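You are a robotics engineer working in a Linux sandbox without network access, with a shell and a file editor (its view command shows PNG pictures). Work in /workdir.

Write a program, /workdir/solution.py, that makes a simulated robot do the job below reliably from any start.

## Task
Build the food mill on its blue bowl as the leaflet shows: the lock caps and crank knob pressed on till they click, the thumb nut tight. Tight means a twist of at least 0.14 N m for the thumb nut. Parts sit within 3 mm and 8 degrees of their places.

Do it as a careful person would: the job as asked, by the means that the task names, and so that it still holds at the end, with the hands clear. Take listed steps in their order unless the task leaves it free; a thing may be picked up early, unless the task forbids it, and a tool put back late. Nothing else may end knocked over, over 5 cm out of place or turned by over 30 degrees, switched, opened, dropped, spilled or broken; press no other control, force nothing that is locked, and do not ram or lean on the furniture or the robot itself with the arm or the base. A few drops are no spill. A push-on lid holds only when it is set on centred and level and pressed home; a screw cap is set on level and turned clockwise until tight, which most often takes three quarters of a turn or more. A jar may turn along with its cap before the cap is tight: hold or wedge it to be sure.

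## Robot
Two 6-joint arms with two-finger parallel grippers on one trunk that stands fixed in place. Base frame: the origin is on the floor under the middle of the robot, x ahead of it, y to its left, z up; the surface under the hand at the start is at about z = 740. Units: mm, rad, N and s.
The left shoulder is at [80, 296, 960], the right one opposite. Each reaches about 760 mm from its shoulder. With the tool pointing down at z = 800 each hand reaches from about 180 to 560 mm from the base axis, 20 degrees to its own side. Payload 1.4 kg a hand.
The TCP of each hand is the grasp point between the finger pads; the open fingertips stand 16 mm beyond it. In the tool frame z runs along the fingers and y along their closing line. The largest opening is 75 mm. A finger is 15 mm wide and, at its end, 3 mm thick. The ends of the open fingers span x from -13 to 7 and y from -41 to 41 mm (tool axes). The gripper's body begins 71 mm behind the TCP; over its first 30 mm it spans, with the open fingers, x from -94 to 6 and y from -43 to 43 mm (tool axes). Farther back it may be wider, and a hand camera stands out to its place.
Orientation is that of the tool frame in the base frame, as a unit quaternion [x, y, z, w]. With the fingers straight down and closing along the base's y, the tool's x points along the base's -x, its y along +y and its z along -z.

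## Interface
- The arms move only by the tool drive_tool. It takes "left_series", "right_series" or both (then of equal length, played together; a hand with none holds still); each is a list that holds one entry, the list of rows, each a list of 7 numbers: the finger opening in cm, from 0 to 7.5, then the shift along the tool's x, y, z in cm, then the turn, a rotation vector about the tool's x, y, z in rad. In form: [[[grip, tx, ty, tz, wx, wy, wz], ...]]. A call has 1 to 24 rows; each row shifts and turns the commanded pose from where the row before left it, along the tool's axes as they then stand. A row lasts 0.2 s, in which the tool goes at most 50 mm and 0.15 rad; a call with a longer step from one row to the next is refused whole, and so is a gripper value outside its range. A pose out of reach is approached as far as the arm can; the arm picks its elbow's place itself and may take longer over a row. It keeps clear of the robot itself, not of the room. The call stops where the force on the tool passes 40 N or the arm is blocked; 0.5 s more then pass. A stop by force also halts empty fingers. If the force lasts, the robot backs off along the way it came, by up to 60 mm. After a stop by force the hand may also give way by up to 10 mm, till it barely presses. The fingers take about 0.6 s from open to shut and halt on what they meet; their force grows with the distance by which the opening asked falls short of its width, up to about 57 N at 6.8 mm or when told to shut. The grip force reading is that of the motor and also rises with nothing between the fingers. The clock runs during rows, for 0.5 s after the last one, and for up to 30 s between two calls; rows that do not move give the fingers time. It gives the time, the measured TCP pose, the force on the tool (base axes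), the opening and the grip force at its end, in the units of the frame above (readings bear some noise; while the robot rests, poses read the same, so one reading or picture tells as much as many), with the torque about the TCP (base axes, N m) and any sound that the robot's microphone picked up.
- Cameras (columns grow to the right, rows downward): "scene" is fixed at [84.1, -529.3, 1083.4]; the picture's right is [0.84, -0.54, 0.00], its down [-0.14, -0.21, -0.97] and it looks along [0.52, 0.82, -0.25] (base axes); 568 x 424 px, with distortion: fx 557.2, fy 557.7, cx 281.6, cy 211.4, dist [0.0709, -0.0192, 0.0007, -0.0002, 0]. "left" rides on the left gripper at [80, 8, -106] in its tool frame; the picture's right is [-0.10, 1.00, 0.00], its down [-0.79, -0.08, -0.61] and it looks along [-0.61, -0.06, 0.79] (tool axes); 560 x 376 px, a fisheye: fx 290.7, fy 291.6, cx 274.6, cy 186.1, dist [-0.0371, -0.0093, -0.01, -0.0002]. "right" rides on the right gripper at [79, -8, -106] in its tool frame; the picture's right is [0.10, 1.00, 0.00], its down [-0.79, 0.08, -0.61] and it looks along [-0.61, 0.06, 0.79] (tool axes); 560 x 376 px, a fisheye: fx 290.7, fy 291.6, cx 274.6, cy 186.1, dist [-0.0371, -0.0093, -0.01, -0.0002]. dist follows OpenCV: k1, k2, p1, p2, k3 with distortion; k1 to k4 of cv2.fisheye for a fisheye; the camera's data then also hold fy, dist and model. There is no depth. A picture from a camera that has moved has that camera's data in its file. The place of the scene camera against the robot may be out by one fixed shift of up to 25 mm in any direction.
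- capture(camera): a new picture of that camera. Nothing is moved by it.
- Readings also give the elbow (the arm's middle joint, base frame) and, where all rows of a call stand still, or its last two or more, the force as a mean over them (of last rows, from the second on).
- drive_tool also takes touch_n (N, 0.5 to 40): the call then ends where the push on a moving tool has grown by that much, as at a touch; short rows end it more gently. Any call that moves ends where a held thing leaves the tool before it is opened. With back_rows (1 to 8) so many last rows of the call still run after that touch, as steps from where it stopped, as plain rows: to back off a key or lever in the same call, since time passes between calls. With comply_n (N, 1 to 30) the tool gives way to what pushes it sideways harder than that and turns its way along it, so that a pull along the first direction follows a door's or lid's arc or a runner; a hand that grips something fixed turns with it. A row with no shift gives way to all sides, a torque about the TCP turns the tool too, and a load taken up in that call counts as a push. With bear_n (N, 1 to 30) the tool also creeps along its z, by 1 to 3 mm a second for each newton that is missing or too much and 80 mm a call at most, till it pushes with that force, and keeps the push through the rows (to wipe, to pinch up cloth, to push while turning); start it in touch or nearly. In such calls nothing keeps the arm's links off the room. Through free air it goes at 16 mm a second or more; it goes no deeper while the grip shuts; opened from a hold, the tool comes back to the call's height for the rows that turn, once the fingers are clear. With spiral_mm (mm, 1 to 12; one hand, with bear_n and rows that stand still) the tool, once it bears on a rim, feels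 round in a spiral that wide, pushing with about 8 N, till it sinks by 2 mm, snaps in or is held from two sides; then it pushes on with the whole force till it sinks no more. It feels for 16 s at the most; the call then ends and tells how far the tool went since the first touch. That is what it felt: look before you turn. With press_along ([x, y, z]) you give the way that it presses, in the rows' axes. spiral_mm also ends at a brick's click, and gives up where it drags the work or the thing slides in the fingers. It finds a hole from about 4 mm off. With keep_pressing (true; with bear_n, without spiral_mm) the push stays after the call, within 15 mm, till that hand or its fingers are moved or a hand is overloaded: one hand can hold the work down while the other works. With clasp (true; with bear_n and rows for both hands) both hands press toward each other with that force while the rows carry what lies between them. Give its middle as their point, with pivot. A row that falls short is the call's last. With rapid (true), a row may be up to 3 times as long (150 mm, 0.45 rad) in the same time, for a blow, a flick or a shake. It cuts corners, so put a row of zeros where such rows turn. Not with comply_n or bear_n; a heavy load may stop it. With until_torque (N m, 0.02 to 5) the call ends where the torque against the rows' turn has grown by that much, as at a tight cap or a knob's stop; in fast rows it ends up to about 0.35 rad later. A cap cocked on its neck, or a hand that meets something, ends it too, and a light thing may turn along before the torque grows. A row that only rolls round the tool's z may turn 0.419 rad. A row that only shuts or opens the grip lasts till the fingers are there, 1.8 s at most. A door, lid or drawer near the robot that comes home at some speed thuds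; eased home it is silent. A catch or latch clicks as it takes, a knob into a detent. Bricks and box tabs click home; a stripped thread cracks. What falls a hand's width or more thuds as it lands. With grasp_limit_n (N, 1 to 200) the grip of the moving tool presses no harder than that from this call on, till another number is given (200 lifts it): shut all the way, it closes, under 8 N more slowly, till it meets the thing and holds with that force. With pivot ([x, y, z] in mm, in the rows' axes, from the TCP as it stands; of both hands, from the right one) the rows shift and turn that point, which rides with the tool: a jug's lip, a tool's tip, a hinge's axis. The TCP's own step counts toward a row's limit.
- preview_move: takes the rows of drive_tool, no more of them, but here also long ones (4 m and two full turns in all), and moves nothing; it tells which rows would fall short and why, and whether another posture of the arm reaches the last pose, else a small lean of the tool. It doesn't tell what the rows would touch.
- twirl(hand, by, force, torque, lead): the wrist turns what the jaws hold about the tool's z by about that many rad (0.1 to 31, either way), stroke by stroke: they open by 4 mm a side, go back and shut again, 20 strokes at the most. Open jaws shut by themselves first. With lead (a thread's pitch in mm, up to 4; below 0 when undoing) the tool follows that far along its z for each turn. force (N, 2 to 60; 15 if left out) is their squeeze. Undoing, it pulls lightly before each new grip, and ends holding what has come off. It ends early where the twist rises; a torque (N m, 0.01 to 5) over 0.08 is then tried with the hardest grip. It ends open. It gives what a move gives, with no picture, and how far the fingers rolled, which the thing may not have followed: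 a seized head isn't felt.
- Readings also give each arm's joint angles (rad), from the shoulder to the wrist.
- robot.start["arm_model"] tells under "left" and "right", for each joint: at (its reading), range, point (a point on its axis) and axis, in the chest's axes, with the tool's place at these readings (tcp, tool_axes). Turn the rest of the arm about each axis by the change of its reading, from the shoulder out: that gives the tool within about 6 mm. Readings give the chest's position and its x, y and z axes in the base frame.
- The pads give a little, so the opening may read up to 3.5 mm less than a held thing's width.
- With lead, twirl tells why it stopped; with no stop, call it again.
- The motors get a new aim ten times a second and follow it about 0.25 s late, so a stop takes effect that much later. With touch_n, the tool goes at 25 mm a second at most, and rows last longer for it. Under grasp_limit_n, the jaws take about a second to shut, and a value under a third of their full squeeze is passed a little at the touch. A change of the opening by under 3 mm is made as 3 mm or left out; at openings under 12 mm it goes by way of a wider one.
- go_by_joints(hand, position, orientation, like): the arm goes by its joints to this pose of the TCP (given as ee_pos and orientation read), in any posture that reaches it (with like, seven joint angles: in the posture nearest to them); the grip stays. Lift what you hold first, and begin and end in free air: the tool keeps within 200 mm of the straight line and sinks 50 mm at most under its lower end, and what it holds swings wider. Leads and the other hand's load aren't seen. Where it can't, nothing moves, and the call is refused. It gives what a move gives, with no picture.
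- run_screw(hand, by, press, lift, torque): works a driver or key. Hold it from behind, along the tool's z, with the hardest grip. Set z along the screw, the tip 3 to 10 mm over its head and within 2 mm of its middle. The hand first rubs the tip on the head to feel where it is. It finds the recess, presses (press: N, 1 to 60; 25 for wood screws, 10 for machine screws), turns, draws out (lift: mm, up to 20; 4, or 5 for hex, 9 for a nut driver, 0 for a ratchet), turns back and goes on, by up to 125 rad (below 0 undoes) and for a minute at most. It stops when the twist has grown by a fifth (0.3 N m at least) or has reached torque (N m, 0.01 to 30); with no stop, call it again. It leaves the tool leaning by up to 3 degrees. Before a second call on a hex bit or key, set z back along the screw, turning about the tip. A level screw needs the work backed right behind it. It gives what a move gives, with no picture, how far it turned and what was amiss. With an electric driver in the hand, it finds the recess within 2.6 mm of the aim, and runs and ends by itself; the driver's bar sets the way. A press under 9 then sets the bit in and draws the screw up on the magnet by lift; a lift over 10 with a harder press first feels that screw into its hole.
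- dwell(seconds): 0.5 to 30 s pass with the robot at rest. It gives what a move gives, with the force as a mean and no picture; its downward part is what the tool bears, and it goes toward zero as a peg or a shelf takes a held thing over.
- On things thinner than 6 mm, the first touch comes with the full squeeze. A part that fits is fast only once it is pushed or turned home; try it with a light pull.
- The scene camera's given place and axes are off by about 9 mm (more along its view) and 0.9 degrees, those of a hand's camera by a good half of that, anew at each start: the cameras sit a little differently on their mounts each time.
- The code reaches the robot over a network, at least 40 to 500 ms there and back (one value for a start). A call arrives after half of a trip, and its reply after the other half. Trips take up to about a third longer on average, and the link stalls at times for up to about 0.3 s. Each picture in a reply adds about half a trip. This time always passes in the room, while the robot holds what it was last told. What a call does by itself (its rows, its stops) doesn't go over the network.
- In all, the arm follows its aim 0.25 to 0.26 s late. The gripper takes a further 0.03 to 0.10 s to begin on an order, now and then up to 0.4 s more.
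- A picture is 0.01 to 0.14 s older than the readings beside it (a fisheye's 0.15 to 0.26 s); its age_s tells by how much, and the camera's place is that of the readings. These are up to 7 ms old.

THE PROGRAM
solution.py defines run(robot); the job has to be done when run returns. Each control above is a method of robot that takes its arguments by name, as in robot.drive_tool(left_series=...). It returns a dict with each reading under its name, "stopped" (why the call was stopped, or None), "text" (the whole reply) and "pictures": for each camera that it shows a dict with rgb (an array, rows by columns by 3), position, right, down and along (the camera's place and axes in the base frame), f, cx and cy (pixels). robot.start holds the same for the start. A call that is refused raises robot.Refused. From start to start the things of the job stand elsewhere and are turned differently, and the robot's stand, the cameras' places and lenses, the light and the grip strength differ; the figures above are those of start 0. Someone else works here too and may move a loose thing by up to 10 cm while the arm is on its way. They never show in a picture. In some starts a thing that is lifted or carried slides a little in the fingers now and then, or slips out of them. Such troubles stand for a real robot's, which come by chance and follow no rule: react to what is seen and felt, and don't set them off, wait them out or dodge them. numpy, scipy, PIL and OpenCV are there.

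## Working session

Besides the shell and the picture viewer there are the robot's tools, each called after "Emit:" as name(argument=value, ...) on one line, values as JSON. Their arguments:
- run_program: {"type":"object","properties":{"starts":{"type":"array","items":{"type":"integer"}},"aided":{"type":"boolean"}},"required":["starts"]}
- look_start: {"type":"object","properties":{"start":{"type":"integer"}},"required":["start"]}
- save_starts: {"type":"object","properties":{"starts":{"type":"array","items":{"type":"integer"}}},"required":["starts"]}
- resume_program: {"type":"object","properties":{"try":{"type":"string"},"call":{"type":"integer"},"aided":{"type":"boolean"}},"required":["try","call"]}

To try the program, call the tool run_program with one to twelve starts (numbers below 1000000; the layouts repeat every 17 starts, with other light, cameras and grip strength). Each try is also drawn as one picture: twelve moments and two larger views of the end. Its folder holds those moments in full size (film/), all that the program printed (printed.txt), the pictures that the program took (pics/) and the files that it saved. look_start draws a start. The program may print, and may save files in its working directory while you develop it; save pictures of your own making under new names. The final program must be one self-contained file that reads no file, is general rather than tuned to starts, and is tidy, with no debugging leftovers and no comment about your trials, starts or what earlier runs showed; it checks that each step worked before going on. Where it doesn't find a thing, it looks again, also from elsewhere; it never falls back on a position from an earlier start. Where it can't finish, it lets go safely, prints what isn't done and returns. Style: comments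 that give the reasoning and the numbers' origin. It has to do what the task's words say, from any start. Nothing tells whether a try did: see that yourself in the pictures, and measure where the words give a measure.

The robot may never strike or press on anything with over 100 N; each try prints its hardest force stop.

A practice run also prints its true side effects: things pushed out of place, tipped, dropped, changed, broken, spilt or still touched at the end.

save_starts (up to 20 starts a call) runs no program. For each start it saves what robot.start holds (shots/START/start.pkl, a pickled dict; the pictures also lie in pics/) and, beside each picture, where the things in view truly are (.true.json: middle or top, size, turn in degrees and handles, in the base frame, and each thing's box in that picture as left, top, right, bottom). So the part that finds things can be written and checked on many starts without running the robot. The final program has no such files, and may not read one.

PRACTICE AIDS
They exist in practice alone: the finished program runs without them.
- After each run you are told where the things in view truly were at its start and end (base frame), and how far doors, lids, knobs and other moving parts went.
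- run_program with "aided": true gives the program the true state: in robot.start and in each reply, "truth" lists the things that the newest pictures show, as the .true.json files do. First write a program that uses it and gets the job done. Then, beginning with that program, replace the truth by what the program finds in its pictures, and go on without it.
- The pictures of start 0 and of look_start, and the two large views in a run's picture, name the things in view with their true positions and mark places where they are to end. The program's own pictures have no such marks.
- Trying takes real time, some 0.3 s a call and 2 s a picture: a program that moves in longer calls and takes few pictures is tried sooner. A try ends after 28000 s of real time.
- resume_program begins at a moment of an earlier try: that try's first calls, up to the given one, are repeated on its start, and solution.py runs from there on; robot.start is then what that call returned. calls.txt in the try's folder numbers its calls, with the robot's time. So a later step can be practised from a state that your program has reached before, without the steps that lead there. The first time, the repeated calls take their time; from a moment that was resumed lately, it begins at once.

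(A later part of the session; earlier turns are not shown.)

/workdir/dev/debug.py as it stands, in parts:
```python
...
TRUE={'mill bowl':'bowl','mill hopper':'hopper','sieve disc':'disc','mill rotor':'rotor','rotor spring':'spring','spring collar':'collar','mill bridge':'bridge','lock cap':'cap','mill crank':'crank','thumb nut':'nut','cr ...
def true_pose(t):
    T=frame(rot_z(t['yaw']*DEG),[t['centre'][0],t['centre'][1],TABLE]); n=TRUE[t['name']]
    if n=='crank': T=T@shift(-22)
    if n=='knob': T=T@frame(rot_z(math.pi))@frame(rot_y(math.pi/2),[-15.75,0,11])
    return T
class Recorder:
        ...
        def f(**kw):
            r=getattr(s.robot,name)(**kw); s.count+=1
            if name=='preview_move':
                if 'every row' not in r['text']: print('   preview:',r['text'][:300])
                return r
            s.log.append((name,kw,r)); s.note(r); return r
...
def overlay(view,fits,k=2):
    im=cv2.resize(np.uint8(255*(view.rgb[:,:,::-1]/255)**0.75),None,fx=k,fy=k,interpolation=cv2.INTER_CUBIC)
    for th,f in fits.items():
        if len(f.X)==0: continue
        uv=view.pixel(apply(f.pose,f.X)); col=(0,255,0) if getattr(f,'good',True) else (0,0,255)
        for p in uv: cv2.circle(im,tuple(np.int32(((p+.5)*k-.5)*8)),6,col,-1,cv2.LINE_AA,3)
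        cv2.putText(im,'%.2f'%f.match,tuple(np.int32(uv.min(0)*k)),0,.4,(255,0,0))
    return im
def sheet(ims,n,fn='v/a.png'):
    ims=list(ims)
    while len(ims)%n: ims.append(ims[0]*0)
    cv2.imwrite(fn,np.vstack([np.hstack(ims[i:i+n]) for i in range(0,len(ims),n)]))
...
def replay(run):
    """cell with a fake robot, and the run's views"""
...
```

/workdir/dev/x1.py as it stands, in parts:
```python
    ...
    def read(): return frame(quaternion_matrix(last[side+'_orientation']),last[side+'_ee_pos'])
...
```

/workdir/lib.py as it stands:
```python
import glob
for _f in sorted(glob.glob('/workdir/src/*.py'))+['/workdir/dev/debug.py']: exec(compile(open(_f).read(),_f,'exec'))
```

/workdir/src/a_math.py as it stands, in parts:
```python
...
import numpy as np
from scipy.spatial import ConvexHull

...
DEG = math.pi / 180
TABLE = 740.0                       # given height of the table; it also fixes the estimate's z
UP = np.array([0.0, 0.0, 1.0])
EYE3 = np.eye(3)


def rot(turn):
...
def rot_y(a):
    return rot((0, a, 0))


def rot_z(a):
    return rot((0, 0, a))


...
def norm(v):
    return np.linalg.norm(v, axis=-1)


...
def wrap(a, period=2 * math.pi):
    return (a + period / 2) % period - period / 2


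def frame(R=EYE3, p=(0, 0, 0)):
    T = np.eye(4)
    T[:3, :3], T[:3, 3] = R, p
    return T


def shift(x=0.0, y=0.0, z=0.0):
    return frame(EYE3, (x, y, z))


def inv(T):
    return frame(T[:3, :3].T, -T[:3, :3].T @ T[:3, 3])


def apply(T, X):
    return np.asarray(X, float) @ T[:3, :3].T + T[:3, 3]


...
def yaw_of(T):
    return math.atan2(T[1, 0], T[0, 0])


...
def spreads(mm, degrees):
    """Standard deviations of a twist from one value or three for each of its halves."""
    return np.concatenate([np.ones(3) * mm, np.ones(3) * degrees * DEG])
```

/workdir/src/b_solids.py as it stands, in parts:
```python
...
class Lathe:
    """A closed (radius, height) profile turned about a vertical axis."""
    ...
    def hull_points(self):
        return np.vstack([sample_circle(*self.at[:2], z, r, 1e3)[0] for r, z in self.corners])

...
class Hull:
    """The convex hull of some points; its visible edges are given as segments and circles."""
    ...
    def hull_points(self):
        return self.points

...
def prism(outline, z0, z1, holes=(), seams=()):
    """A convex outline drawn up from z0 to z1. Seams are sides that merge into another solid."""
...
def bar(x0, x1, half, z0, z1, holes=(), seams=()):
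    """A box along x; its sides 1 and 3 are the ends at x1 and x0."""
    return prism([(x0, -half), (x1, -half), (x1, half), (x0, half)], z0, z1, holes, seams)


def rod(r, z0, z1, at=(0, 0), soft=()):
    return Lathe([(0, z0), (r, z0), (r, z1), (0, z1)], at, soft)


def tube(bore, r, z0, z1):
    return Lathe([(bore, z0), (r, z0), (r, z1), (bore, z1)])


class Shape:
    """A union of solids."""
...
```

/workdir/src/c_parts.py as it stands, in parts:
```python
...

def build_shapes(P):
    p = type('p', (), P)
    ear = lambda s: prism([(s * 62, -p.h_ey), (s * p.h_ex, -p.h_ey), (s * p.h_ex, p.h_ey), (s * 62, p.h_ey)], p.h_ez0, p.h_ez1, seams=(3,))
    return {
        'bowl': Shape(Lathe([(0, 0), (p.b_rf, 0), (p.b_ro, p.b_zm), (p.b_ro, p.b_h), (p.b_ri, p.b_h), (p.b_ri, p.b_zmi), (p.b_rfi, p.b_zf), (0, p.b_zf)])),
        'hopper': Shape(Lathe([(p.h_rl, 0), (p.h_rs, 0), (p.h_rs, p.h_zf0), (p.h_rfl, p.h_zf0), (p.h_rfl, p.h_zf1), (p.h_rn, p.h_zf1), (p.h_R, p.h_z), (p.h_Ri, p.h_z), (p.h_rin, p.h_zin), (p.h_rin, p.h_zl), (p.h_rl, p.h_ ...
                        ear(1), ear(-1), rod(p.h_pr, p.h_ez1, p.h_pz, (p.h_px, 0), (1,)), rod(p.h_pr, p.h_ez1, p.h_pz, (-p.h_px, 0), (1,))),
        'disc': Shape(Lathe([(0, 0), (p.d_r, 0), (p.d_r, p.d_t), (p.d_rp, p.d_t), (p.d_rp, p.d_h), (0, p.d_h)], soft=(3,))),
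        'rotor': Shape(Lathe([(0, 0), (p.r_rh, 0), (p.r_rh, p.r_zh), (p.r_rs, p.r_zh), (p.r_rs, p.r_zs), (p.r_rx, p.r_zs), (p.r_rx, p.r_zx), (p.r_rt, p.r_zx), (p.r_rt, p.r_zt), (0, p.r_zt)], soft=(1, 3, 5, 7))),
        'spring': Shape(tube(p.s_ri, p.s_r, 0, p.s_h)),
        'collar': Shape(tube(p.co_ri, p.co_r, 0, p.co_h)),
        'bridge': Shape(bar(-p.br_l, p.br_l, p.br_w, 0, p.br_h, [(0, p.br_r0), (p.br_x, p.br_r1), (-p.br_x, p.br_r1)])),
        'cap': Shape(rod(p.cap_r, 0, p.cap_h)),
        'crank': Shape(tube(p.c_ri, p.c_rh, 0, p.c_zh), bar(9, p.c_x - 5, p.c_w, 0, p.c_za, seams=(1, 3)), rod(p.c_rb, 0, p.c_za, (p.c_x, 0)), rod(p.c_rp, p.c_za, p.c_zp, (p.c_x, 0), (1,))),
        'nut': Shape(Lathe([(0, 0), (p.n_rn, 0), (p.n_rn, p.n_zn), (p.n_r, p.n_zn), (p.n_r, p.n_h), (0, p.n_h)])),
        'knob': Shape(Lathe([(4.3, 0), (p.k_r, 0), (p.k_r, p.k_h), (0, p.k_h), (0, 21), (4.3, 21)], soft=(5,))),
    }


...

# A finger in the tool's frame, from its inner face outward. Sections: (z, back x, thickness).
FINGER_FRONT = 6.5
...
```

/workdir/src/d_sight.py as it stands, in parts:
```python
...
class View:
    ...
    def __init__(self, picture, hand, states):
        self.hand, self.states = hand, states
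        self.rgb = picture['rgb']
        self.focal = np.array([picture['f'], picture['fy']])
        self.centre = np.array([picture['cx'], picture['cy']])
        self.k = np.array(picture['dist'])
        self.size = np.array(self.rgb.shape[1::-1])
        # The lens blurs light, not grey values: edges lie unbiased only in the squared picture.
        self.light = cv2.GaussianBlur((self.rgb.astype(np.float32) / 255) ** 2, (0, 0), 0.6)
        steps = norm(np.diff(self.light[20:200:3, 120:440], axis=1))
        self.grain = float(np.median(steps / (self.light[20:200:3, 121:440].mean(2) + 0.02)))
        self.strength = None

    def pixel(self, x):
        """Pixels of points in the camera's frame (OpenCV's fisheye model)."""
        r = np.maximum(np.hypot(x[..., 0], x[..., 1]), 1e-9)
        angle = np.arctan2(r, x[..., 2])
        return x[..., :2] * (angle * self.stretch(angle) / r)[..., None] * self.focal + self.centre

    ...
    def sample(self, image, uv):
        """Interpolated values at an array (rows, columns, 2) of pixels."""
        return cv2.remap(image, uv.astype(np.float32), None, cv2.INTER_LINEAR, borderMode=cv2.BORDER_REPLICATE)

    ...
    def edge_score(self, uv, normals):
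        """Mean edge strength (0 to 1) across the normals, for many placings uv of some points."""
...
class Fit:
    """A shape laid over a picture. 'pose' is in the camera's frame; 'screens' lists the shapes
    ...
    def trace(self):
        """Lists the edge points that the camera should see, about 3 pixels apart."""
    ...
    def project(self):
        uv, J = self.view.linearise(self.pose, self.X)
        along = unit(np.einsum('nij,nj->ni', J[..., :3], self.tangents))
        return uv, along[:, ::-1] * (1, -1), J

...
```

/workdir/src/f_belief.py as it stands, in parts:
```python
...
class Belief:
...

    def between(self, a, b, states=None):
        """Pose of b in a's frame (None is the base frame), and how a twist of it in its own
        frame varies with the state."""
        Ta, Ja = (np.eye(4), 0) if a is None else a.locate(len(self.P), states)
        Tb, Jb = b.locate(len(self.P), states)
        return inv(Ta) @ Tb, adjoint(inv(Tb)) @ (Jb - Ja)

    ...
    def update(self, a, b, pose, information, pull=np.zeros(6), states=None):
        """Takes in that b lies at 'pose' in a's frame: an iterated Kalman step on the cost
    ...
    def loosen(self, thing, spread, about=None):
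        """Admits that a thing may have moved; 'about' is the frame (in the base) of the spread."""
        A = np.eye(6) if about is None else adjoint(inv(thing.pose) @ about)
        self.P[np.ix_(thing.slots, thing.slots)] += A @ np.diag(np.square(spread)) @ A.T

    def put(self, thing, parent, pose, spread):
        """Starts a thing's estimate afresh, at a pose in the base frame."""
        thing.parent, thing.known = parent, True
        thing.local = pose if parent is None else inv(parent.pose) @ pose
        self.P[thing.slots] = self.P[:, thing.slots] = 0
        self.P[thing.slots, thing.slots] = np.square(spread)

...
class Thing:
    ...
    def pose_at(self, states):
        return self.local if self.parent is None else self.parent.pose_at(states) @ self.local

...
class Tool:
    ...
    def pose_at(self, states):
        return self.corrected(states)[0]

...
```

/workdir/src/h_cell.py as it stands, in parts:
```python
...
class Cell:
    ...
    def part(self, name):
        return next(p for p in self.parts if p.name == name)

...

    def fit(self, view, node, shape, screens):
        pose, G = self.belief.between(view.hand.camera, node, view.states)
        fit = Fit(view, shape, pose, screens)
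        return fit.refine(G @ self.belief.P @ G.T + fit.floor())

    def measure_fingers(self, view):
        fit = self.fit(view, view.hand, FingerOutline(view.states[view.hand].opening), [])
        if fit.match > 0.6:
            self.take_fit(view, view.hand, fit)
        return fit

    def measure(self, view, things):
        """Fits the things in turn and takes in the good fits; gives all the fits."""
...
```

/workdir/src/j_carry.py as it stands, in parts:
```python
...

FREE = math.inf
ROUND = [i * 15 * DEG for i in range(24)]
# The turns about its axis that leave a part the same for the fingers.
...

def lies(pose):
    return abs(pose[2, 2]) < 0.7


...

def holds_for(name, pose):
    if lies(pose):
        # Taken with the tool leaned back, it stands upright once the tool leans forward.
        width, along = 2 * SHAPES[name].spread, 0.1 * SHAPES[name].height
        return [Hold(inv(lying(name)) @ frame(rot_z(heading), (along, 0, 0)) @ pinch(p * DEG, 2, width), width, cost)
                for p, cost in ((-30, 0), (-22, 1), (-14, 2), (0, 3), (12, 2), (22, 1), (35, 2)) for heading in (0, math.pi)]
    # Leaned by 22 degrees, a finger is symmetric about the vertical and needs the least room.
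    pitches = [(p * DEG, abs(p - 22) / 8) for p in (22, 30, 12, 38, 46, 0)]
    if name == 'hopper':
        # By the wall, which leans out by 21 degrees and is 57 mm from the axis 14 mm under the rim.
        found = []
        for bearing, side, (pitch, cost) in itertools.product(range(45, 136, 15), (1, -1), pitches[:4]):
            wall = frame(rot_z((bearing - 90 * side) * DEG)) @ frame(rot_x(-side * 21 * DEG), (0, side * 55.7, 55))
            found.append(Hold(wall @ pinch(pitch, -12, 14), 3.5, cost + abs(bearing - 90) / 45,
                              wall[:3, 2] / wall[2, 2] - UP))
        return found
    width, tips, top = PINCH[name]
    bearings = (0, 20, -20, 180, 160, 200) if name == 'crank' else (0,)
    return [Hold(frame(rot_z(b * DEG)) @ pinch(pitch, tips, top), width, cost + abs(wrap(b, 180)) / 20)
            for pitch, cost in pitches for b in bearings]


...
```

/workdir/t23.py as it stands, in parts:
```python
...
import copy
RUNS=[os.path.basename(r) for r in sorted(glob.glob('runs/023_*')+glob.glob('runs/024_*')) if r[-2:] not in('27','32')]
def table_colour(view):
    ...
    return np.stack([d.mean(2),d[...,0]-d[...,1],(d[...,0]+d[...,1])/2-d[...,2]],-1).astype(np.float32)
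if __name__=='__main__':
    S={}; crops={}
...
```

View /workdir/v/a.png

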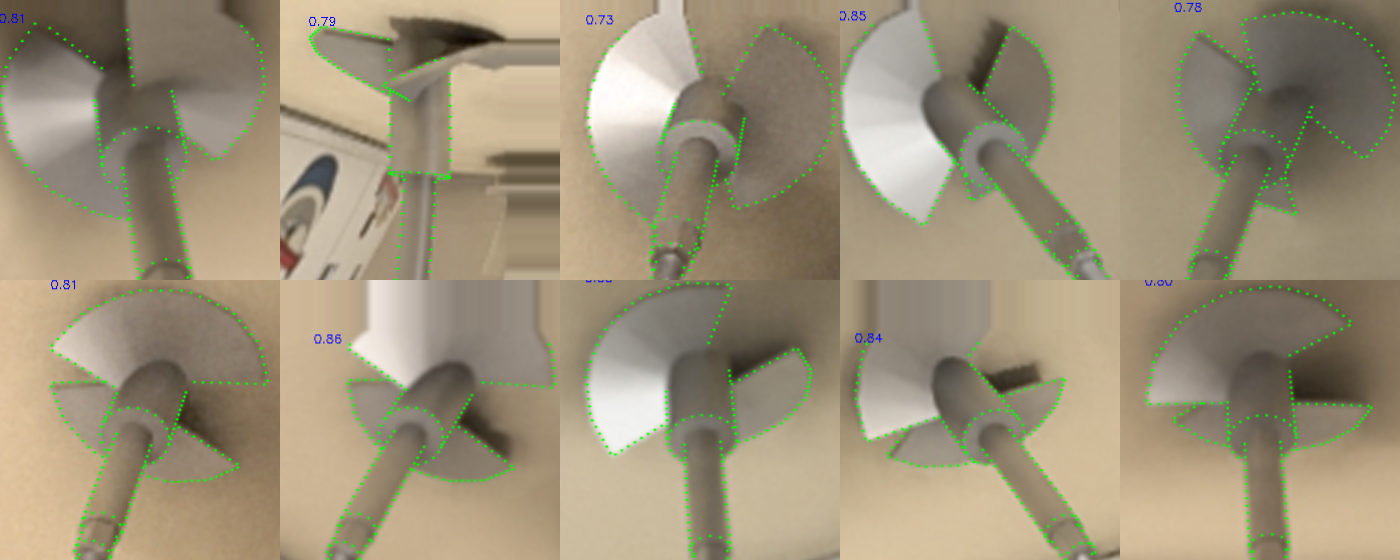

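```bash
cd /workdir && python - <<'E'
s=open('src/c_parts.py').read()
a=s.index('def build_shapes'); b=s.index('# A finger in the tool')
new='''POST_X, PIN_X = 73.3, 48.0          # the hopper's posts and the crank's pin, from the mill's axis


def ear(side):
    """One of the hopper's two ears, with its post."""
    outline = [(side * 62, -13), (side * 85, -13), (side * 85, 13), (side * 62, 13)]
    return prism(outline, 65, 70, seams=(3,)), rod(3.7, 70, 92, (side * POST_X, 0), soft=(1,))


def blade(start, pieces=5):
    """One of the rotor's two blades, as flat pieces: it curls up by 16 mm over 143 degrees."""
    def corner(i, r, under=0):
        a = start + (143 * i / pieces - 2) * DEG
        return r * math.cos(a), r * math.sin(a), 0.2 + 16.2 * (i / pieces) ** 2.3 - under

    return [Hull([corner(k, r, under) for k in (i, i + 1) for r in (9, 36.5) for under in (0, 0.2)],
                 [(corner(i, 36.5), corner(i + 1, 36.5))]
                 + [(corner(k, 11), corner(k, 36.5)) for k in (i, i + 1) if k in (0, pieces)])
            for i in range(pieces)]


SHAPES = {
    'bowl': Shape(Lathe([(0, 0), (49.3, 0), (62.7, 33), (62.7, 62), (57.3, 62), (57.3, 33.6), (45, 8), (0, 8)])),
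    'hopper': Shape(Lathe([(33, 0), (41, 0), (41, 14), (64, 14), (64, 17), (42.8, 17), (62.5, 69), (59, 69),
                           (39, 13.3), (39, 3), (33, 3)], soft=(5,)), *ear(1), *ear(-1)),
    'disc': Shape(Lathe([(0, 0), (38, 0), (38, 2), (5.7, 2), (5.7, 28.5), (0, 28.5)], soft=(3,))),
    'rotor': Shape(Lathe([(0, 0), (10.3, 0), (10.3, 34), (5.4, 34), (5.4, 77), (4.5, 77), (4.5, 87), (3, 87),
                          (3, 99), (0, 99)], soft=(1, 3, 5, 7)), *blade(0), *blade(math.pi)),
    'spring': Shape(tube(6, 7.7, 0, 20)),
    'collar': Shape(tube(6, 11, 0, 10)),
    'bridge': Shape(bar(-84, 84, 11, 0, 10, holes=[(0, 5.9), (POST_X, 4.1), (-POST_X, 4.1)])),
    'cap': Shape(rod(8.3, 0, 16.5)),
    'crank': Shape(tube(4.5, 11.2, 0, 10), bar(9, PIN_X - 5, 6.6, 0, 6, seams=(1, 3)),
                   rod(8.5, 0, 6, (PIN_X, 0)), rod(3.8, 6, 25.5, (PIN_X, 0), soft=(1,))),
    'nut': Shape(Lathe([(0, 0), (7.4, 0), (7.4, 12.8), (13.3, 12.8), (13.3, 21.5), (0, 21.5)])),
    'knob': Shape(Lathe([(4.3, 0), (11, 0), (11, 31.5), (0, 31.5), (0, 21), (4.3, 21)], soft=(5,))),
}
# The turn about its axis after which a part looks the same again; the others are round.
PERIOD = {'hopper': math.pi, 'rotor': math.pi, 'bridge': math.pi, 'crank': 2 * math.pi}


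def lies(pose):
    return abs(pose[2, 2]) < 0.7


def standing(name):
    """Pose of an upright part with its middle over the origin."""
    return shift(*-SHAPES[name].middle[:2])


def lying(name):
    """Pose of a round part on its side, foot toward -x, with its middle over the origin."""
    return frame(rot_y(math.pi / 2), (-SHAPES[name].height / 2, 0, SHAPES[name].spread))


'''
open('src/c_parts.py','w').write(s[:a]+new+s[b:])
s=open('src/j_carry.py').read()
a=s.index('def lies('); b=s.index('def holds_for')
open('src/j_carry.py','w').write(s[:a]+s[b:])
s=open('src/f_belief.py').read()
s=s.replace('''    def between(self, a, b, states=None):''','''    def snapshot(self):
        return self.P.copy(), [dict(vars(node)) for node in self.nodes]

    def restore(self, snapshot):
        self.P = snapshot[0].copy()
        for node, fields in zip(self.nodes, snapshot[1]):
            vars(node).update(fields)

    def between(self, a, b, states=None):''')
open('src/f_belief.py','w').write(s)
E
cat > src/i_find.py <<'E'
# ----------------------------------------------------------------------------------------------
# Finding things. Colour, mapped onto the table, suggests where a part may be; its edges decide.
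# ----------------------------------------------------------------------------------------------

# Each part's colour against the table's, so that neither light nor camera matters: bounds on the
# logarithms of brightness, of red over green, and of yellow over blue.
GREY = ((-0.8, 2), (-0.2, 0.02), (-0.35, -0.06))
GOLD = ((-1.5, 2), (-0.05, 0.34), (0.3, 1.5))
TINTS = {'bowl': ((-2, 2), (-0.8, -0.2), (-1.2, -0.35)), 'bridge': ((-2, 2), (0.42, 1.4), (0, 0.8)),
         'hopper': GREY, 'disc': GREY, 'crank': GREY, 'nut': GOLD, 'collar': GOLD,
         'rotor': ((-0.9, 2), (-0.25, 0.04), (-0.35, -0.035)), 'knob': ((-2, -0.15), (0.07, 0.38), (0.04, 0.4)),
         'cap': ((-3, -0.45), (-0.3, 0.07), (-0.35, 0.08)), 'spring': ((-2, -0.15), (-0.3, 0.04), (-0.35, 0.02))}
SOFTNESS = np.array([0.06, 0.012, 0.015], np.float32)
MAP_STEP = 2.5
MAP_X, MAP_Y = np.arange(190, 800, MAP_STEP), np.arange(-380, 640, MAP_STEP)


def map_points(z, every=1):
    x, y = np.meshgrid(MAP_X[::every], MAP_Y[::every], indexing='ij')
    return np.stack([x, y, np.full(x.shape, TABLE + z)], -1).astype(np.float32)


def draw(mask, shape, to_pixels):
    for solid in shape.solids:
        cv2.fillConvexPoly(mask, cv2.convexHull(np.round(to_pixels(solid.hull_points())).astype(np.int32)), 1)
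    return mask


def grown(mask, by):
    return cv2.dilate(mask, cv2.getStructuringElement(cv2.MORPH_ELLIPSE, (2 * by + 1, 2 * by + 1)))


def tint_of(logs):
    red, green, blue = np.moveaxis(logs, -1, 0)
    return np.stack([(red + green + blue) / 3, red - green, (red + green) / 2 - blue], -1)


class Clutter:
    """Whatever else stands on the table, as a grid of distances."""

    def __init__(self, occupied, step):
        self.step, self.gaps = step, ndimage.distance_transform_edt(~occupied) * step - step / 2
        self.corner = np.array([MAP_X[0], MAP_Y[0], TABLE + step / 2])
        self.middle, self.radius = self.corner, FREE

    def clearance(self, X, enough):
        return min(enough, ndimage.map_coordinates(self.gaps, ((X - self.corner) / self.step).T, order=1, cval=enough).min())


class Finder:
    def __init__(self, cell):
        self.cell, self.belief = cell, cell.belief

    # ---- maps of the table

    def open_pixels(self, view):
        """1 where a pixel shows neither a gripper nor a part that is accounted for."""
        mask = np.zeros(view.rgb.shape[:2], np.uint8)
        for shape, pose in self.cell.screens(view):
            if apply(pose, shape.points)[:, 2].min() > 0:
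                draw(mask, shape, lambda X: view.pixel(apply(pose, X)))
        return 1 - grown(mask, 4).astype(np.float32)

    def gather(self, views, images, masks, X):
        """Mean of the views' images at the points X, near views counting more; and its weight."""
        total = weight = 0
        for view, image, mask in zip(views, images, masks):
            x = apply(inv(view.hand.camera.pose_at(view.states)), X)
            uv = view.pixel(x)
            w = view.sample(mask, uv) * view.inside(uv) * np.minimum(300 / norm(x), 1) ** 4
            total, weight = total + w * view.sample(image, uv), weight + w
        return total / np.maximum(weight, 1e-6), weight

    def tints(self, view):
        """The picture's colours against those of the table around each pixel."""
        if view.tints is None:
            tints, mask = tint_of(np.log(view.light + 0.003) / 2), self.open_pixels(view)
            X = map_points(0, 4)
            X = X[(np.abs(X[..., 0] - 470) < 170) & (np.abs(X[..., 1] - 100) < 300)]
            uv = view.pixel(apply(inv(view.hand.camera.pose_at(view.states)), X))
            u, v = uv[view.inside(uv)].astype(int).T
            tints -= np.median(tints[v, u][mask[v, u] > 0], 0)
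            bare = mask * np.exp(-0.5 * ((tints[..., 1:] / (0.04, 0.05)) ** 2).sum(2)).astype(np.float32)
            blurred = cv2.GaussianBlur(np.dstack([tints * bare[..., None], bare]), (0, 0), 14)
            view.tints = tints - blurred[..., :3] / (blurred[..., 3:] + 0.02)
        return view.tints

    def likeness(self, view, name):
        low, high = np.array(TINTS[name], np.float32).T
        within = np.minimum(self.tints(view) - low, high - self.tints(view)) / SOFTNESS
        return (0.5 + 0.5 * np.tanh(within.min(2) / 2))

    # ---- parts

    def suggestions(self, name, rest, views, around, reach):
        """Poses at which the part's footprint has its colour and the ground around it doesn't."""
        shape = SHAPES[name]
        points = apply(rest, shape.points)
        widest = points[norm(points[:, :2]) > 0.9 * norm(points[:, :2]).max(), 2].max()
        X = map_points(widest)
        mean, weight = self.gather(views, [self.likeness(v, name) for v in views], [self.open_pixels(v) for v in views], X)
        weight = np.minimum(weight / 0.15, 1)
        layers = np.dstack([mean * weight, weight]).astype(np.float32)
        half = int(norm(points[:, :2]).max() / MAP_STEP) + 6
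        oblong = lies(rest) or name in ('bridge', 'crank')
        yaws = np.arange(0, math.pi, min(20 * DEG, 8 / shape.radius)) if oblong else [0.0]
        scores = []
        for yaw in yaws:
            T = frame(rot_z(yaw)) @ rest
            inside = draw(np.zeros((2 * half + 1,) * 2, np.uint8), shape, lambda P: apply(T, P)[:, 1::-1] / MAP_STEP + half)
            ring = grown(inside, 5) - grown(inside, 2)
            a, b = (cv2.filter2D(layers, -1, (k / k.sum()).astype(np.float32)) for k in (inside, ring))
            scores.append(a[..., 0] / np.maximum(a[..., 1], 0.6) - b[..., 0] / np.maximum(b[..., 1], 0.3))
        score = np.max(scores, 0) * (norm(X[..., :2] - around) < reach)
        found = []
        while len(found) < 4 and score.max() > max([0.08] + [0.4 * s for s, _ in found]):
            i = np.unravel_index(score.argmax(), score.shape)
            found.append((score[i], frame(rot_z(yaws[np.argmax([s[i] for s in scores])]), (*X[i][:2], TABLE)) @ rest))
            score[norm(X - X[i]) < shape.spread + 12] = 0
        return found

    def lay(self, part, pose, mm, degrees):
        """Takes the part to rest on the table about there."""
        self.belief.put(part, None, pose, np.full(6, 1e-3))
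        self.belief.loosen(part, spreads((mm, mm, 0.15), (0.1, 0.1, degrees)), shift(*apply(pose, part.shape.middle)))

    def plain_views(self, part, views):
        """The views that show most of the part, best first."""
        fits = [(self.cell.overlay(view, part), view) for view in views]
        return [view for fit, view in sorted(fits, key=lambda f: -f[0].seen ** 2 / f[0].scale)
                if fit.seen > 0.55 and fit.scale < 1.7]

    def best_turn(self, part, views, turns, pivot=(0, 0, 0)):
        """Which of the turns about its z fits the part best, and the score of each."""
        scores = np.zeros(len(turns))
        for view in views:
            pose, screens = self.belief.between(view.hand.camera, part, view.states)[0], self.cell.screens(view, [part])
            for i, turn in enumerate(turns):
                fit = Fit(view, part.shape, pose @ turning(pivot, turn), screens)
                if len(fit.X) > 10:
                    uv, normals, _ = fit.project()
                    scores[i] += view.edge_score(uv, normals)
        return turns[scores.argmax()], scores

    def judge(self, part, pose, views):
        """Takes the part to be at the pose, and gives how well its edges then agree with the views."""
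        before = self.belief.snapshot()
        self.lay(part, pose, 3 + 0.06 * part.shape.radius, 8)
        views = self.plain_views(part, views)[:3]
        if part.name in ('hopper', 'rotor') and views:
            # Their colour shows only the middle; the ears and blades then tell the turn.
            self.cell.measure(views[0], [part])
            pose = part.pose @ frame(rot_z(self.best_turn(part, views[:1], np.arange(0, math.pi, 6 * DEG))[0]))
            self.belief.restore(before)
            self.lay(part, pose, 3, 8)
        matches = [self.cell.measure(view, [part])[part].match for view in views]
        return (sum(matches) + 0.25) / (len(matches) + 0.5)

    def find(self, part, views, around=(0, 0), reach=FREE, rests=None):
        """Looks for the part in the views; gives whether it was found."""
        part.known = False
        before, best = self.belief.snapshot(), (0.62, None)
        for rest in rests or [lying(part.name) if part.name == 'knob' else standing(part.name)]:
            for colour, pose in self.suggestions(part.name, rest, views, around, reach):
                middle = apply(pose, part.shape.middle)
                for turn in (0, math.pi) if part.name == 'crank' else (0,):
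                    match = self.judge(part, turning(middle, turn) @ pose, views)
                    self.trace.append((part.name, middle[:2], colour, match))
                    if match + 0.25 * colour > best[0] + 0.05 and match > 0.55:
                        best = match + 0.25 * colour - 0.05, self.belief.snapshot()
                    self.belief.restore(before)
        if best[1]:
            self.belief.restore(best[1])
        return part.known
E
python - <<'E'
s=open('/workdir/src/a_math.py').read()
s=s.replace("from scipy.spatial","from scipy import ndimage\nfrom scipy.spatial").replace("EYE3 = np.eye(3)\n","EYE3 = np.eye(3)\nFREE = math.inf\n")
s=s.replace('''def inv(T):''','''def turning(point, a):
    """A turn about the vertical through a point."""
    return frame(rot_z(a), point - rot_z(a) @ point)


def inv(T):''')
open('/workdir/src/a_math.py','w').write(s)
s=open('/workdir/src/j_carry.py').read().replace("FREE = math.inf\n",""); open('/workdir/src/j_carry.py','w').write(s)
s=open('/workdir/src/d_sight.py').read().replace("self.strength = None\n","self.strength = self.tints = None\n"); open('/workdir/src/d_sight.py','w').write(s)
s=open('/workdir/src/h_cell.py').read()
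s=s.replace('''    def fit(self, view, node, shape, screens):''','''    def overlay(self, view, part):
        """The part's edges where the view should show them."""
        pose = inv(view.hand.camera.pose_at(view.states)) @ part.pose_at(view.states)
        return Fit(view, part.shape, pose, self.screens(view, [part]))

    def fit(self, view, node, shape, screens):''')
open('/workdir/src/h_cell.py','w').write(s)
E
cat > t26.py <<'E'
from lib import *
RUNS=[os.path.basename(r) for r in sorted(glob.glob('runs/023_*')+glob.glob('runs/024_*')) if r[-2:] not in('27','32')]
ORDER=['bowl','bridge','hopper','disc','rotor','nut','collar','knob','crank','cap','spring']
def errors(cell,T):
    out=[]; E={}
    for p in cell.parts:
        if not p.known: continue
        c=apply(p.pose,p.shape.middle); ts=[t for t in T if TRUE.get(t['name'])==p.name]
        if not ts: continue
        t=min(ts,key=lambda t:norm(t['centre']-c)); E[p]=(c-t['centre'])[:2],wrap(yaw_of(p.pose)-yaw_of(true_pose(t)),PERIOD.get(p.name,math.pi)) if p.name in PERIOD else (wrap(math.atan2(*p.pose[1::-1,2])-t['yaw']*DEG,math.pi) if p.name=='knob' else 0)
    m=np.median([e[0] for e in E.values()],0)
    return 'shift %s '%m+' '.join('%s:%s'%(p.name,'%.0f/%.0f'%(norm(E[p][0]-m),E[p][1]/DEG) if p in E else 'LOST') for p in cell.parts if p not in E or norm(E[p][0]-m)>3.5 or abs(E[p][1])>5*DEG)
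if __name__=='__main__':
  for run in (RUNS if len(sys.argv)<2 else [r for r in RUNS if r[-2:] in sys.argv[1:]]):
    cell,V,T=replay(run); F=Finder(cell); F.trace=[]; t0=time.process_time()
    for v in V: cell.measure_fingers(v)
    for n in ORDER:
        for p in cell.parts:
            if p.name==n: F.find(p,V)
    print(run,'%.0fs'%(time.process_time()-t0),errors(cell,T))
    s=''
    for n,m,c,mt in F.trace:
        ok=min([norm(np.array(t['centre'][:2])-m) for t in T if TRUE.get(t['name'])==n]+[999])<25
        s+=' %s%s %.2f/%.2f'%(n[:3],'*' if ok else '',c,mt)
    print('   ',s)
E
cat >> lib.py <<'E'
E
sed -i '1i import os; os.environ["OMP_NUM_THREADS"]=os.environ["OPENBLAS_NUM_THREADS"]="1"' lib.py
time python t26.py 17 18 19
```

```text
023_start17 7s shift [-6.42  0.48] crank:848/-80
     bow* 0.78/0.74 bri* 0.62/0.89 bri 0.32/0.41 bri 0.31/0.37 bri 0.31/0.42 hop* 0.46/0.72 hop 0.36/0.40 hop 0.33/0.32 hop 0.29/0.37 dis* 0.80/0.87 dis 0.55/0.35 dis 0.53/0.50 dis 0.43/0.52 rot* 0.58/0.80 rot 0.43/0.37 rot 0.41/0.20 rot 0.39/0.38 nut* 0.86/0.79 nut 0.48/0.67 nut 0.44/0.45 nut 0.43/0.46 col* 0.81/0.91 col 0.45/0.48 col 0.41/0.50 col 0.39/0.43 kno 0.70/0.52 kno* 0.69/0.76 kno 0.67/0.43 kno 0.60/0.57 cra 0.61/0.58 cra 0.61/0.57 cra 0.56/0.52 cra 0.56/0.55 cra 0.52/0.43 cra 0.52/0.41 cra 0.50/0.49 cra 0.50/0.48 cap* 0.88/0.83 cap* 0.74/0.85 cap 0.71/0.72 cap 0.61/0.62 cap* 0.74/0.85 cap 0.71/0.70 cap 0.63/0.70 cap 0.45/0.52 spr* 0.73/0.79 spr 0.58/0.38 spr 0.54/0.52 spr 0.53/0.56
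023_start18 7s shift [-3.79 -3.75] hopper:4/-1 spring:62/0 cap:68/0 crank:893/26
     bow* 0.73/0.77 bri* 0.86/0.87 bri 0.40/0.35 hop* 0.41/0.77 hop 0.34/0.28 hop 0.28/0.53 hop 0.27/0.35 dis* 0.74/0.89 dis 0.59/0.56 dis 0.55/0.47 dis 0.47/0.53 rot* 0.54/0.82 rot 0.43/0.39 rot 0.43/0.45 rot 0.41/0.37 nut* 0.88/0.79 nut 0.49/0.43 nut 0.45/0.42 nut 0.37/0.46 col* 0.82/0.89 col 0.47/0.45 col 0.35/0.39 col 0.34/0.48 kno* 0.69/0.74 kno 0.67/0.48 kno 0.64/0.53 kno 0.55/0.50 cra 0.61/0.42 cra 0.61/0.38 cra 0.56/0.55 cra 0.56/0.51 cra 0.55/0.57 cra 0.55/0.59 cra 0.53/0.53 cra 0.53/0.51 cap* 0.77/0.83 cap* 0.76/0.83 cap 0.70/0.88 cap 0.55/0.44 cap* 0.75/0.83 cap* 0.74/0.83 cap 0.56/0.44 cap 0.53/0.38 spr 0.60/0.27 spr 0.59/0.48 spr 0.59/0.84 spr 0.53/0.50
023_start19 7s shift [-1.52 -2.42] 
     bow* 0.69/0.78 bri* 0.81/0.89 bri 0.36/0.48 hop* 0.50/0.77 hop 0.33/0.25 hop 0.32/0.38 hop 0.31/0.47 dis* 0.78/0.89 dis 0.57/0.52 dis 0.54/0.51 dis 0.47/0.45 rot* 0.52/0.80 rot 0.44/0.34 rot 0.41/0.29 rot 0.39/0.40 nut* 0.87/0.79 nut 0.55/0.50 nut 0.49/0.42 nut 0.37/0.47 col* 0.85/0.89 col 0.49/0.56 col 0.45/0.46 col 0.39/0.42 kno* 0.74/0.76 kno 0.67/0.53 kno 0.61/0.56 kno 0.58/0.39 cra* 0.78/0.83 cra* 0.78/0.57 cra 0.57/0.53 cra 0.57/0.51 cra 0.53/0.39 cra 0.53/0.35 cra 0.52/0.53 cra 0.52/0.57 cap* 0.82/0.83 cap* 0.82/0.88 cap 0.69/0.84 cap 0.60/0.42 cap* 0.80/0.83 cap 0.70/0.84 cap 0.61/0.41 cap 0.53/0.39 spr* 0.74/0.82 spr 0.58/0.48 spr 0.57/0.40 spr 0.52/0.54
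real	0m21.786s
user	0m21.646s
sys	0m0.358s
```

```bash
cd /workdir && python - <<'E'
s=open('src/i_find.py').read()
s=s.replace("""         'cap': ((-3, -0.45), (-0.3, 0.07), (-0.35, 0.08)), 'spring': ((-2, -0.15), (-0.3, 0.04), (-0.35, 0.02))}""",
"""         'cap': ((-3, -0.45), (-0.3, 0.07), (-0.35, 0.08)), 'spring': ((-2, -0.15), (-0.3, 0.04), (-0.35, 0.02)),
         'table': ((-0.65, 0.4), (-0.055, 0.055), (-0.065, 0.09))}""")
a=s.index("    def gather("); b=s.index("    def tints(")
s=s[:a]+'''    def maps(self, views, names, grids):
        """For each grid of points: how much they look like each of the names, as a mean over the
        views in which near ones count more; and how well the points were seen (0 to 1)."""
        totals = [0] * len(grids)
        for view in views:
            layers = np.dstack([self.likeness(view, name) for name in names] + [np.ones_like(view.light[..., 0])])
            layers *= self.open_pixels(view)[..., None]
            for i, X in enumerate(grids):
                x = apply(inv(view.hand.camera.pose_at(view.states)), X)
                uv = view.pixel(x)
                totals[i] += view.sample(layers, uv) * (view.inside(uv) * np.minimum(300 / norm(x), 1) ** 4)[..., None]
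        return [(t[..., :-1] / np.maximum(t[..., -1:], 1e-6), np.minimum(t[..., -1] / 0.15, 1)) for t in totals]

'''+s[b:]
a=s.index("        mean, weight = self.gather("); b=s.index("        half = int(")
s=s[:a]+'''        (likeness, seen), = self.maps(views, (name, 'table'), [X])
        layers = np.dstack([likeness * seen[..., None], seen]).astype(np.float32)
'''+s[b:]
s=s.replace("scores.append(a[..., 0] / np.maximum(a[..., 1], 0.6) - b[..., 0] / np.maximum(b[..., 1], 0.3))",
"scores.append(a[..., 0] / np.maximum(a[..., 2], 0.6) * (b[..., 1] + 0.05) / (b[..., 2] + 0.1))")
s=s.replace("has its colour and the ground around it doesn't","has its colour, with bare table around it")
s=s.replace("max([0.08] + [0.4 * s","max([0.08] + [0.5 * s")
open('src/i_find.py','w').write(s)
s=open('t26.py').read()
s=s.replace("    print('   ',s)","""    if '-v' in sys.argv: print('   ',s)
    for p in cell.parts:
        if p.name in('cap','spring') and p.known:
            c=p.pose[:2,3]; t=min([t for t in T if TRUE.get(t['name']) in('cap','spring')],key=lambda t:norm(t['centre'][:2]-c)); o=[]
            for v in F.plain_views(p,V)[:3]:
                C=inv(v.hand.camera.pose_at(v.states))@p.pose; m=cv2.erode(draw(np.zeros(v.rgb.shape[:2],np.uint8),p.shape,lambda X:v.pixel(apply(C,X))),np.ones((3,3)))>0
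                o.append((np.mean(v.tints[m][:,0]),np.percentile(v.tints[m][:,0],20),np.abs(cv2.Laplacian(np.ascontiguousarray(v.tints[...,0]),-1))[m].mean()))
            print('  |',TRUE[t['name']][0],np.mean(o,0),end='')
    print()""").replace("RUNS if len(sys.argv)<2 else [r for r in RUNS if r[-2:] in sys.argv[1:]]","[r for r in RUNS if r[-2:] in sys.argv[1:]] or RUNS")
open('t26.py','w').write(s)
E
(python t26.py 17 18 19 20 21 22 23 -v > v/o1.txt &  python t26.py 24 25 26 28 29 30 31 33 > v/o2.txt; wait); cat v/o1.txt v/o2.txt
```

```text
023_start17 10s shift [-5.49  1.3 ] spring:359/0 crank:858/109
     bow* 0.61/0.74 bri* 0.56/0.89 bri 0.31/0.48 bri 0.29/0.47 hop* 0.50/0.72 hop 0.37/0.28 hop 0.37/0.38 hop 0.37/0.43 dis* 0.77/0.87 dis 0.53/0.52 dis 0.44/0.52 dis 0.41/0.47 rot* 0.64/0.80 rot 0.47/0.19 rot 0.47/0.36 rot 0.40/0.50 nut* 0.78/0.80 nut 0.43/0.46 col* 0.74/0.91 kno* 0.62/0.76 kno 0.45/0.44 kno 0.42/0.39 kno 0.41/0.42 cra 0.56/0.56 cra 0.56/0.56 cra 0.50/0.51 cra 0.50/0.51 cra 0.46/0.58 cra 0.46/0.55 cra 0.45/0.50 cra 0.45/0.55 cap* 0.80/0.83 cap* 0.70/0.84 cap 0.63/0.68 cap 0.60/0.74 cap* 0.71/0.85 cap 0.62/0.57 cap 0.60/0.73 cap 0.49/0.38 spr 0.77/0.56 spr 0.72/0.50 spr 0.72/0.39 spr 0.72/0.49
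  | s [-0.03 -0.38  0.07]  | c [-1.08 -1.3   0.2 ]  | c [-0.98 -1.22  0.16]
023_start18 8s shift [-3.37 -3.03] hopper:4/-1 spring:LOST cap:67/0 crank:598/-155
     bow* 0.50/0.76 bri* 0.77/0.87 bri 0.41/0.35 hop* 0.44/0.77 hop 0.40/0.28 hop 0.38/0.39 hop 0.33/0.36 dis* 0.71/0.89 dis 0.62/0.55 dis 0.53/0.48 dis 0.47/0.53 rot* 0.59/0.82 rot 0.51/0.39 rot 0.51/0.42 rot 0.43/0.34 nut* 0.82/0.79 nut 0.47/0.42 col* 0.75/0.89 kno* 0.64/0.74 kno 0.41/0.47 kno 0.39/0.62 kno 0.39/0.37 cra 0.54/0.56 cra 0.54/0.59 cra 0.52/0.60 cra 0.52/0.58 cra 0.49/0.55 cra 0.49/0.50 cra 0.47/0.53 cra 0.47/0.52 cap* 0.70/0.83 cap* 0.69/0.83 cap 0.67/0.87 cap 0.62/0.45 cap* 0.69/0.83 cap* 0.68/0.83 cap 0.63/0.50 cap 0.46/0.59 spr 0.74/0.50 spr 0.71/0.50 spr 0.70/0.50 spr 0.64/0.55
  | s [-0.77 -1.03  0.22]  | c [-1.1  -1.36  0.19]
023_start19 9s shift [-2.14 -0.43] spring:364/0
     bow* 0.50/0.79 bri* 0.71/0.89 hop* 0.48/0.77 hop 0.41/0.26 hop 0.39/0.38 hop 0.33/0.32 dis* 0.74/0.89 dis 0.59/0.53 dis 0.53/0.52 dis 0.48/0.44 rot* 0.60/0.80 rot 0.52/0.31 rot 0.47/0.43 rot 0.47/0.33 nut* 0.80/0.79 nut 0.52/0.51 col* 0.76/0.89 kno* 0.70/0.77 kno 0.43/0.35 kno 0.43/0.41 kno 0.42/0.36 cra* 0.75/0.83 cra* 0.75/0.57 cra 0.53/0.62 cra 0.53/0.58 cra 0.51/0.55 cra 0.51/0.57 cra 0.49/0.53 cra 0.49/0.52 cap* 0.78/0.88 cap* 0.77/0.83 cap 0.66/0.84 cap 0.64/0.40 cap* 0.74/0.83 cap 0.66/0.84 cap 0.64/0.44 cap 0.50/0.45 spr 0.83/0.50 spr 0.83/0.51 spr 0.80/0.59 spr 0.79/0.50
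  | s [ 0.07 -0.37  0.09]  | c [-1.15 -1.49  0.22]  | c [-1.01 -1.31  0.22]
023_start20 8s shift [-1.9  -5.33] spring:418/0
     bow* 0.57/0.80 bri* 0.75/0.89 hop* 0.58/0.78 hop 0.35/0.37 hop 0.35/0.28 hop 0.34/0.30 dis* 0.66/0.81 dis 0.46/0.64 dis 0.43/0.46 dis 0.40/0.41 rot 0.56/0.52 rot 0.55/0.50 rot 0.54/0.26 rot* 0.50/0.77 nut* 0.76/0.81 nut 0.39/0.45 col* 0.71/0.91 kno* 0.72/0.87 kno 0.52/0.40 kno 0.45/0.53 kno 0.44/0.48 cra* 0.71/0.81 cra* 0.71/0.60 cra 0.63/0.53 cra 0.63/0.50 cra 0.61/0.50 cra 0.61/0.46 cra 0.51/0.59 cra 0.51/0.62 cap* 0.77/0.85 cap* 0.72/0.84 cap 0.59/0.43 cap 0.53/0.49 cap* 0.72/0.84 cap 0.58/0.52 cap 0.52/0.82 cap 0.50/0.41 spr 0.82/0.50 spr 0.80/0.70 spr 0.70/0.46 spr 0.67/0.50
  | c [-0.11 -0.38  0.07]  | c [-1.18 -1.51  0.25]  | c [-1.11 -1.42  0.22]
023_start21 7s shift [1.43 0.39] bowl:LOST hopper:LOST
     bow 0.57/0.48 bri* 0.48/0.90 hop 0.58/0.50 hop 0.38/0.50 hop 0.35/0.37 hop 0.33/0.41 dis* 0.75/0.90 dis 0.53/0.55 dis 0.43/0.50 dis 0.40/0.52 rot* 0.55/0.80 rot 0.50/0.32 rot 0.42/0.32 rot 0.42/0.36 nut* 0.65/0.81 nut 0.36/0.37 col* 0.70/0.90 kno* 0.59/0.86 kno 0.45/0.50 kno 0.41/0.42 kno 0.39/0.41 cra* 0.60/0.54 cra* 0.60/0.82 cra 0.49/0.59 cra 0.49/0.56 cra 0.47/0.50 cra 0.47/0.55 cra 0.46/0.59 cra 0.46/0.58 cap* 0.72/0.87 cap* 0.71/0.83 cap 0.64/0.85 cap 0.39/0.45 cap* 0.72/0.83 cap 0.63/0.85 cap 0.39/0.45 cap 0.38/0.44 spr 0.77/0.50 spr 0.76/0.50 spr* 0.75/0.79 spr 0.70/0.50
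  | s [-0.71 -0.98  0.17]  | c [-1.21 -1.5   0.23]  | c [-1.15 -1.42  0.22]
023_start22 7s shift [-2.17 -8.17] spring:LOST cap:99/0
     bow* 0.49/0.80 bri* 0.67/0.87 hop* 0.43/0.78 hop 0.41/0.41 hop 0.40/0.20 hop 0.38/0.50 dis* 0.75/0.87 dis 0.60/0.50 dis 0.54/0.58 dis 0.52/0.42 rot* 0.61/0.82 rot 0.59/0.39 rot 0.53/0.31 rot 0.49/0.33 nut* 0.78/0.76 col* 0.63/0.87 col 0.33/0.39 kno* 0.65/0.72 kno 0.42/0.39 kno 0.42/0.38 kno 0.41/0.45 cra* 0.75/0.78 cra* 0.75/0.53 cra 0.59/0.51 cra 0.59/0.56 cra 0.53/0.55 cra 0.53/0.50 cra 0.52/0.52 cra 0.52/0.56 cap* 0.80/0.81 cap* 0.74/0.84 cap 0.63/0.45 cap 0.61/0.91 cap* 0.79/0.81 cap* 0.73/0.86 cap 0.61/0.48 cap 0.59/0.42 spr 0.85/0.47 spr 0.83/0.50 spr 0.82/0.40 spr 0.81/0.50
  | s [-0.69 -0.87  0.18]  | c [-1.18 -1.47  0.2 ]
023_start23 7s shift [3.83 0.11] 
     bow* 0.55/0.76 bri* 0.69/0.89 hop 0.54/0.73 hop 0.42/0.27 hop 0.36/0.41 hop 0.33/0.50 dis* 0.71/0.86 dis 0.52/0.53 dis 0.51/0.37 dis 0.49/0.49 rot* 0.59/0.77 rot 0.53/0.27 rot 0.47/0.41 rot 0.47/0.41 nut* 0.73/0.81 nut 0.52/0.46 col* 0.80/0.88 kno* 0.65/0.82 kno 0.45/0.36 kno 0.42/0.46 kno 0.42/0.34 cra* 0.72/0.78 cra* 0.72/0.55 cra 0.52/0.63 cra 0.52/0.60 cra 0.50/0.56 cra 0.50/0.61 cra 0.49/0.55 cra 0.49/0.56 cap* 0.78/0.86 cap* 0.70/0.83 cap 0.61/0.40 cap 0.57/0.73 cap* 0.73/0.83 cap 0.62/0.40 cap 0.57/0.79 cap 0.49/0.38 spr 0.76/0.50 spr* 0.68/0.86 spr 0.65/0.41 spr 0.65/0.17
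  | s [-0.66 -0.88  0.16]  | c [-1.05 -1.35  0.21]  | c [-1.01 -1.29  0.18]
023_start24 10s shift [-7.59  0.64] hopper:3/-67 nut:4/0
  | s [-0.72 -0.9   0.21]  | c [-1.11 -1.4   0.21]  | c [-1.04 -1.33  0.22]
023_start25 8s shift [-1.55 -0.74] disc:5/0 rotor:LOST
  | s [-0.84 -1.16  0.23]  | c [-0.93 -1.15  0.14]  | c [-0.99 -1.28  0.18]
024_start26 10s shift [-3.18 -0.96] hopper:4/1 disc:10/0 spring:553/0 cap:130/0 crank:11/1
  | c [-0.35 -0.55  0.08]  | c [-1.03 -1.3   0.21]  | s [-0.52 -0.7   0.11]
024_start28 9s shift [-7.45 -1.3 ] spring:LOST
  | c [-1.04 -1.28  0.17]  | c [-1.   -1.3   0.19]
024_start29 8s shift [-3.85  1.63] spring:302/0
  | s [ 0.22 -0.17  0.07]  | c [-1.16 -1.5   0.2 ]  | c [-1.12 -1.4   0.19]
024_start30 7s shift [-4.7   2.07] hopper:4/-0 spring:LOST
  | c [-1.16 -1.38  0.2 ]  | c [-1.07 -1.3   0.22]
024_start31 7s shift [-5.76 -0.57] hopper:LOST spring:LOST
  | c [-1.14 -1.41  0.21]  | c [-1.11 -1.41  0.23]
024_start33 8s shift [-0.17 -6.39] spring:44/0 cap:42/0
  | c [-1.02 -1.36  0.19]  | c [-1.14 -1.35  0.21]  | s [-0.67 -0.86  0.19]
```

```bash
cd /workdir && cat > t27.py <<'E'
from t26 import *
ims=[]
for run in [r for r in RUNS if r[-2:] in sys.argv[1:]]:
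    cell,V,T=replay(run); F=Finder(cell); F.trace=[]
    for v in V: cell.measure_fingers(v)
    for n in ('bowl','bridge','disc'): F.find(cell.part(n),V)
    (L,seen),=F.maps(V,('crank','table','cap'),[map_points(10)])
    ims.append(cv2.resize(np.uint8(255*L*seen[...,None])[::-1,::-1],None,fx=1.4,fy=1.4))
    for v in (V[1],V[6]):
        im=np.uint8(255*np.dstack([F.likeness(v,n) for n in ('crank','table','cap')])*(0.4+0.6*F.open_pixels(v))[...,None])
        ims.append(cv2.resize(im,ims[0].shape[1::-1]))
sheet(ims,3)
E
python t27.py 18 21 31
```

```text
(no output)
```

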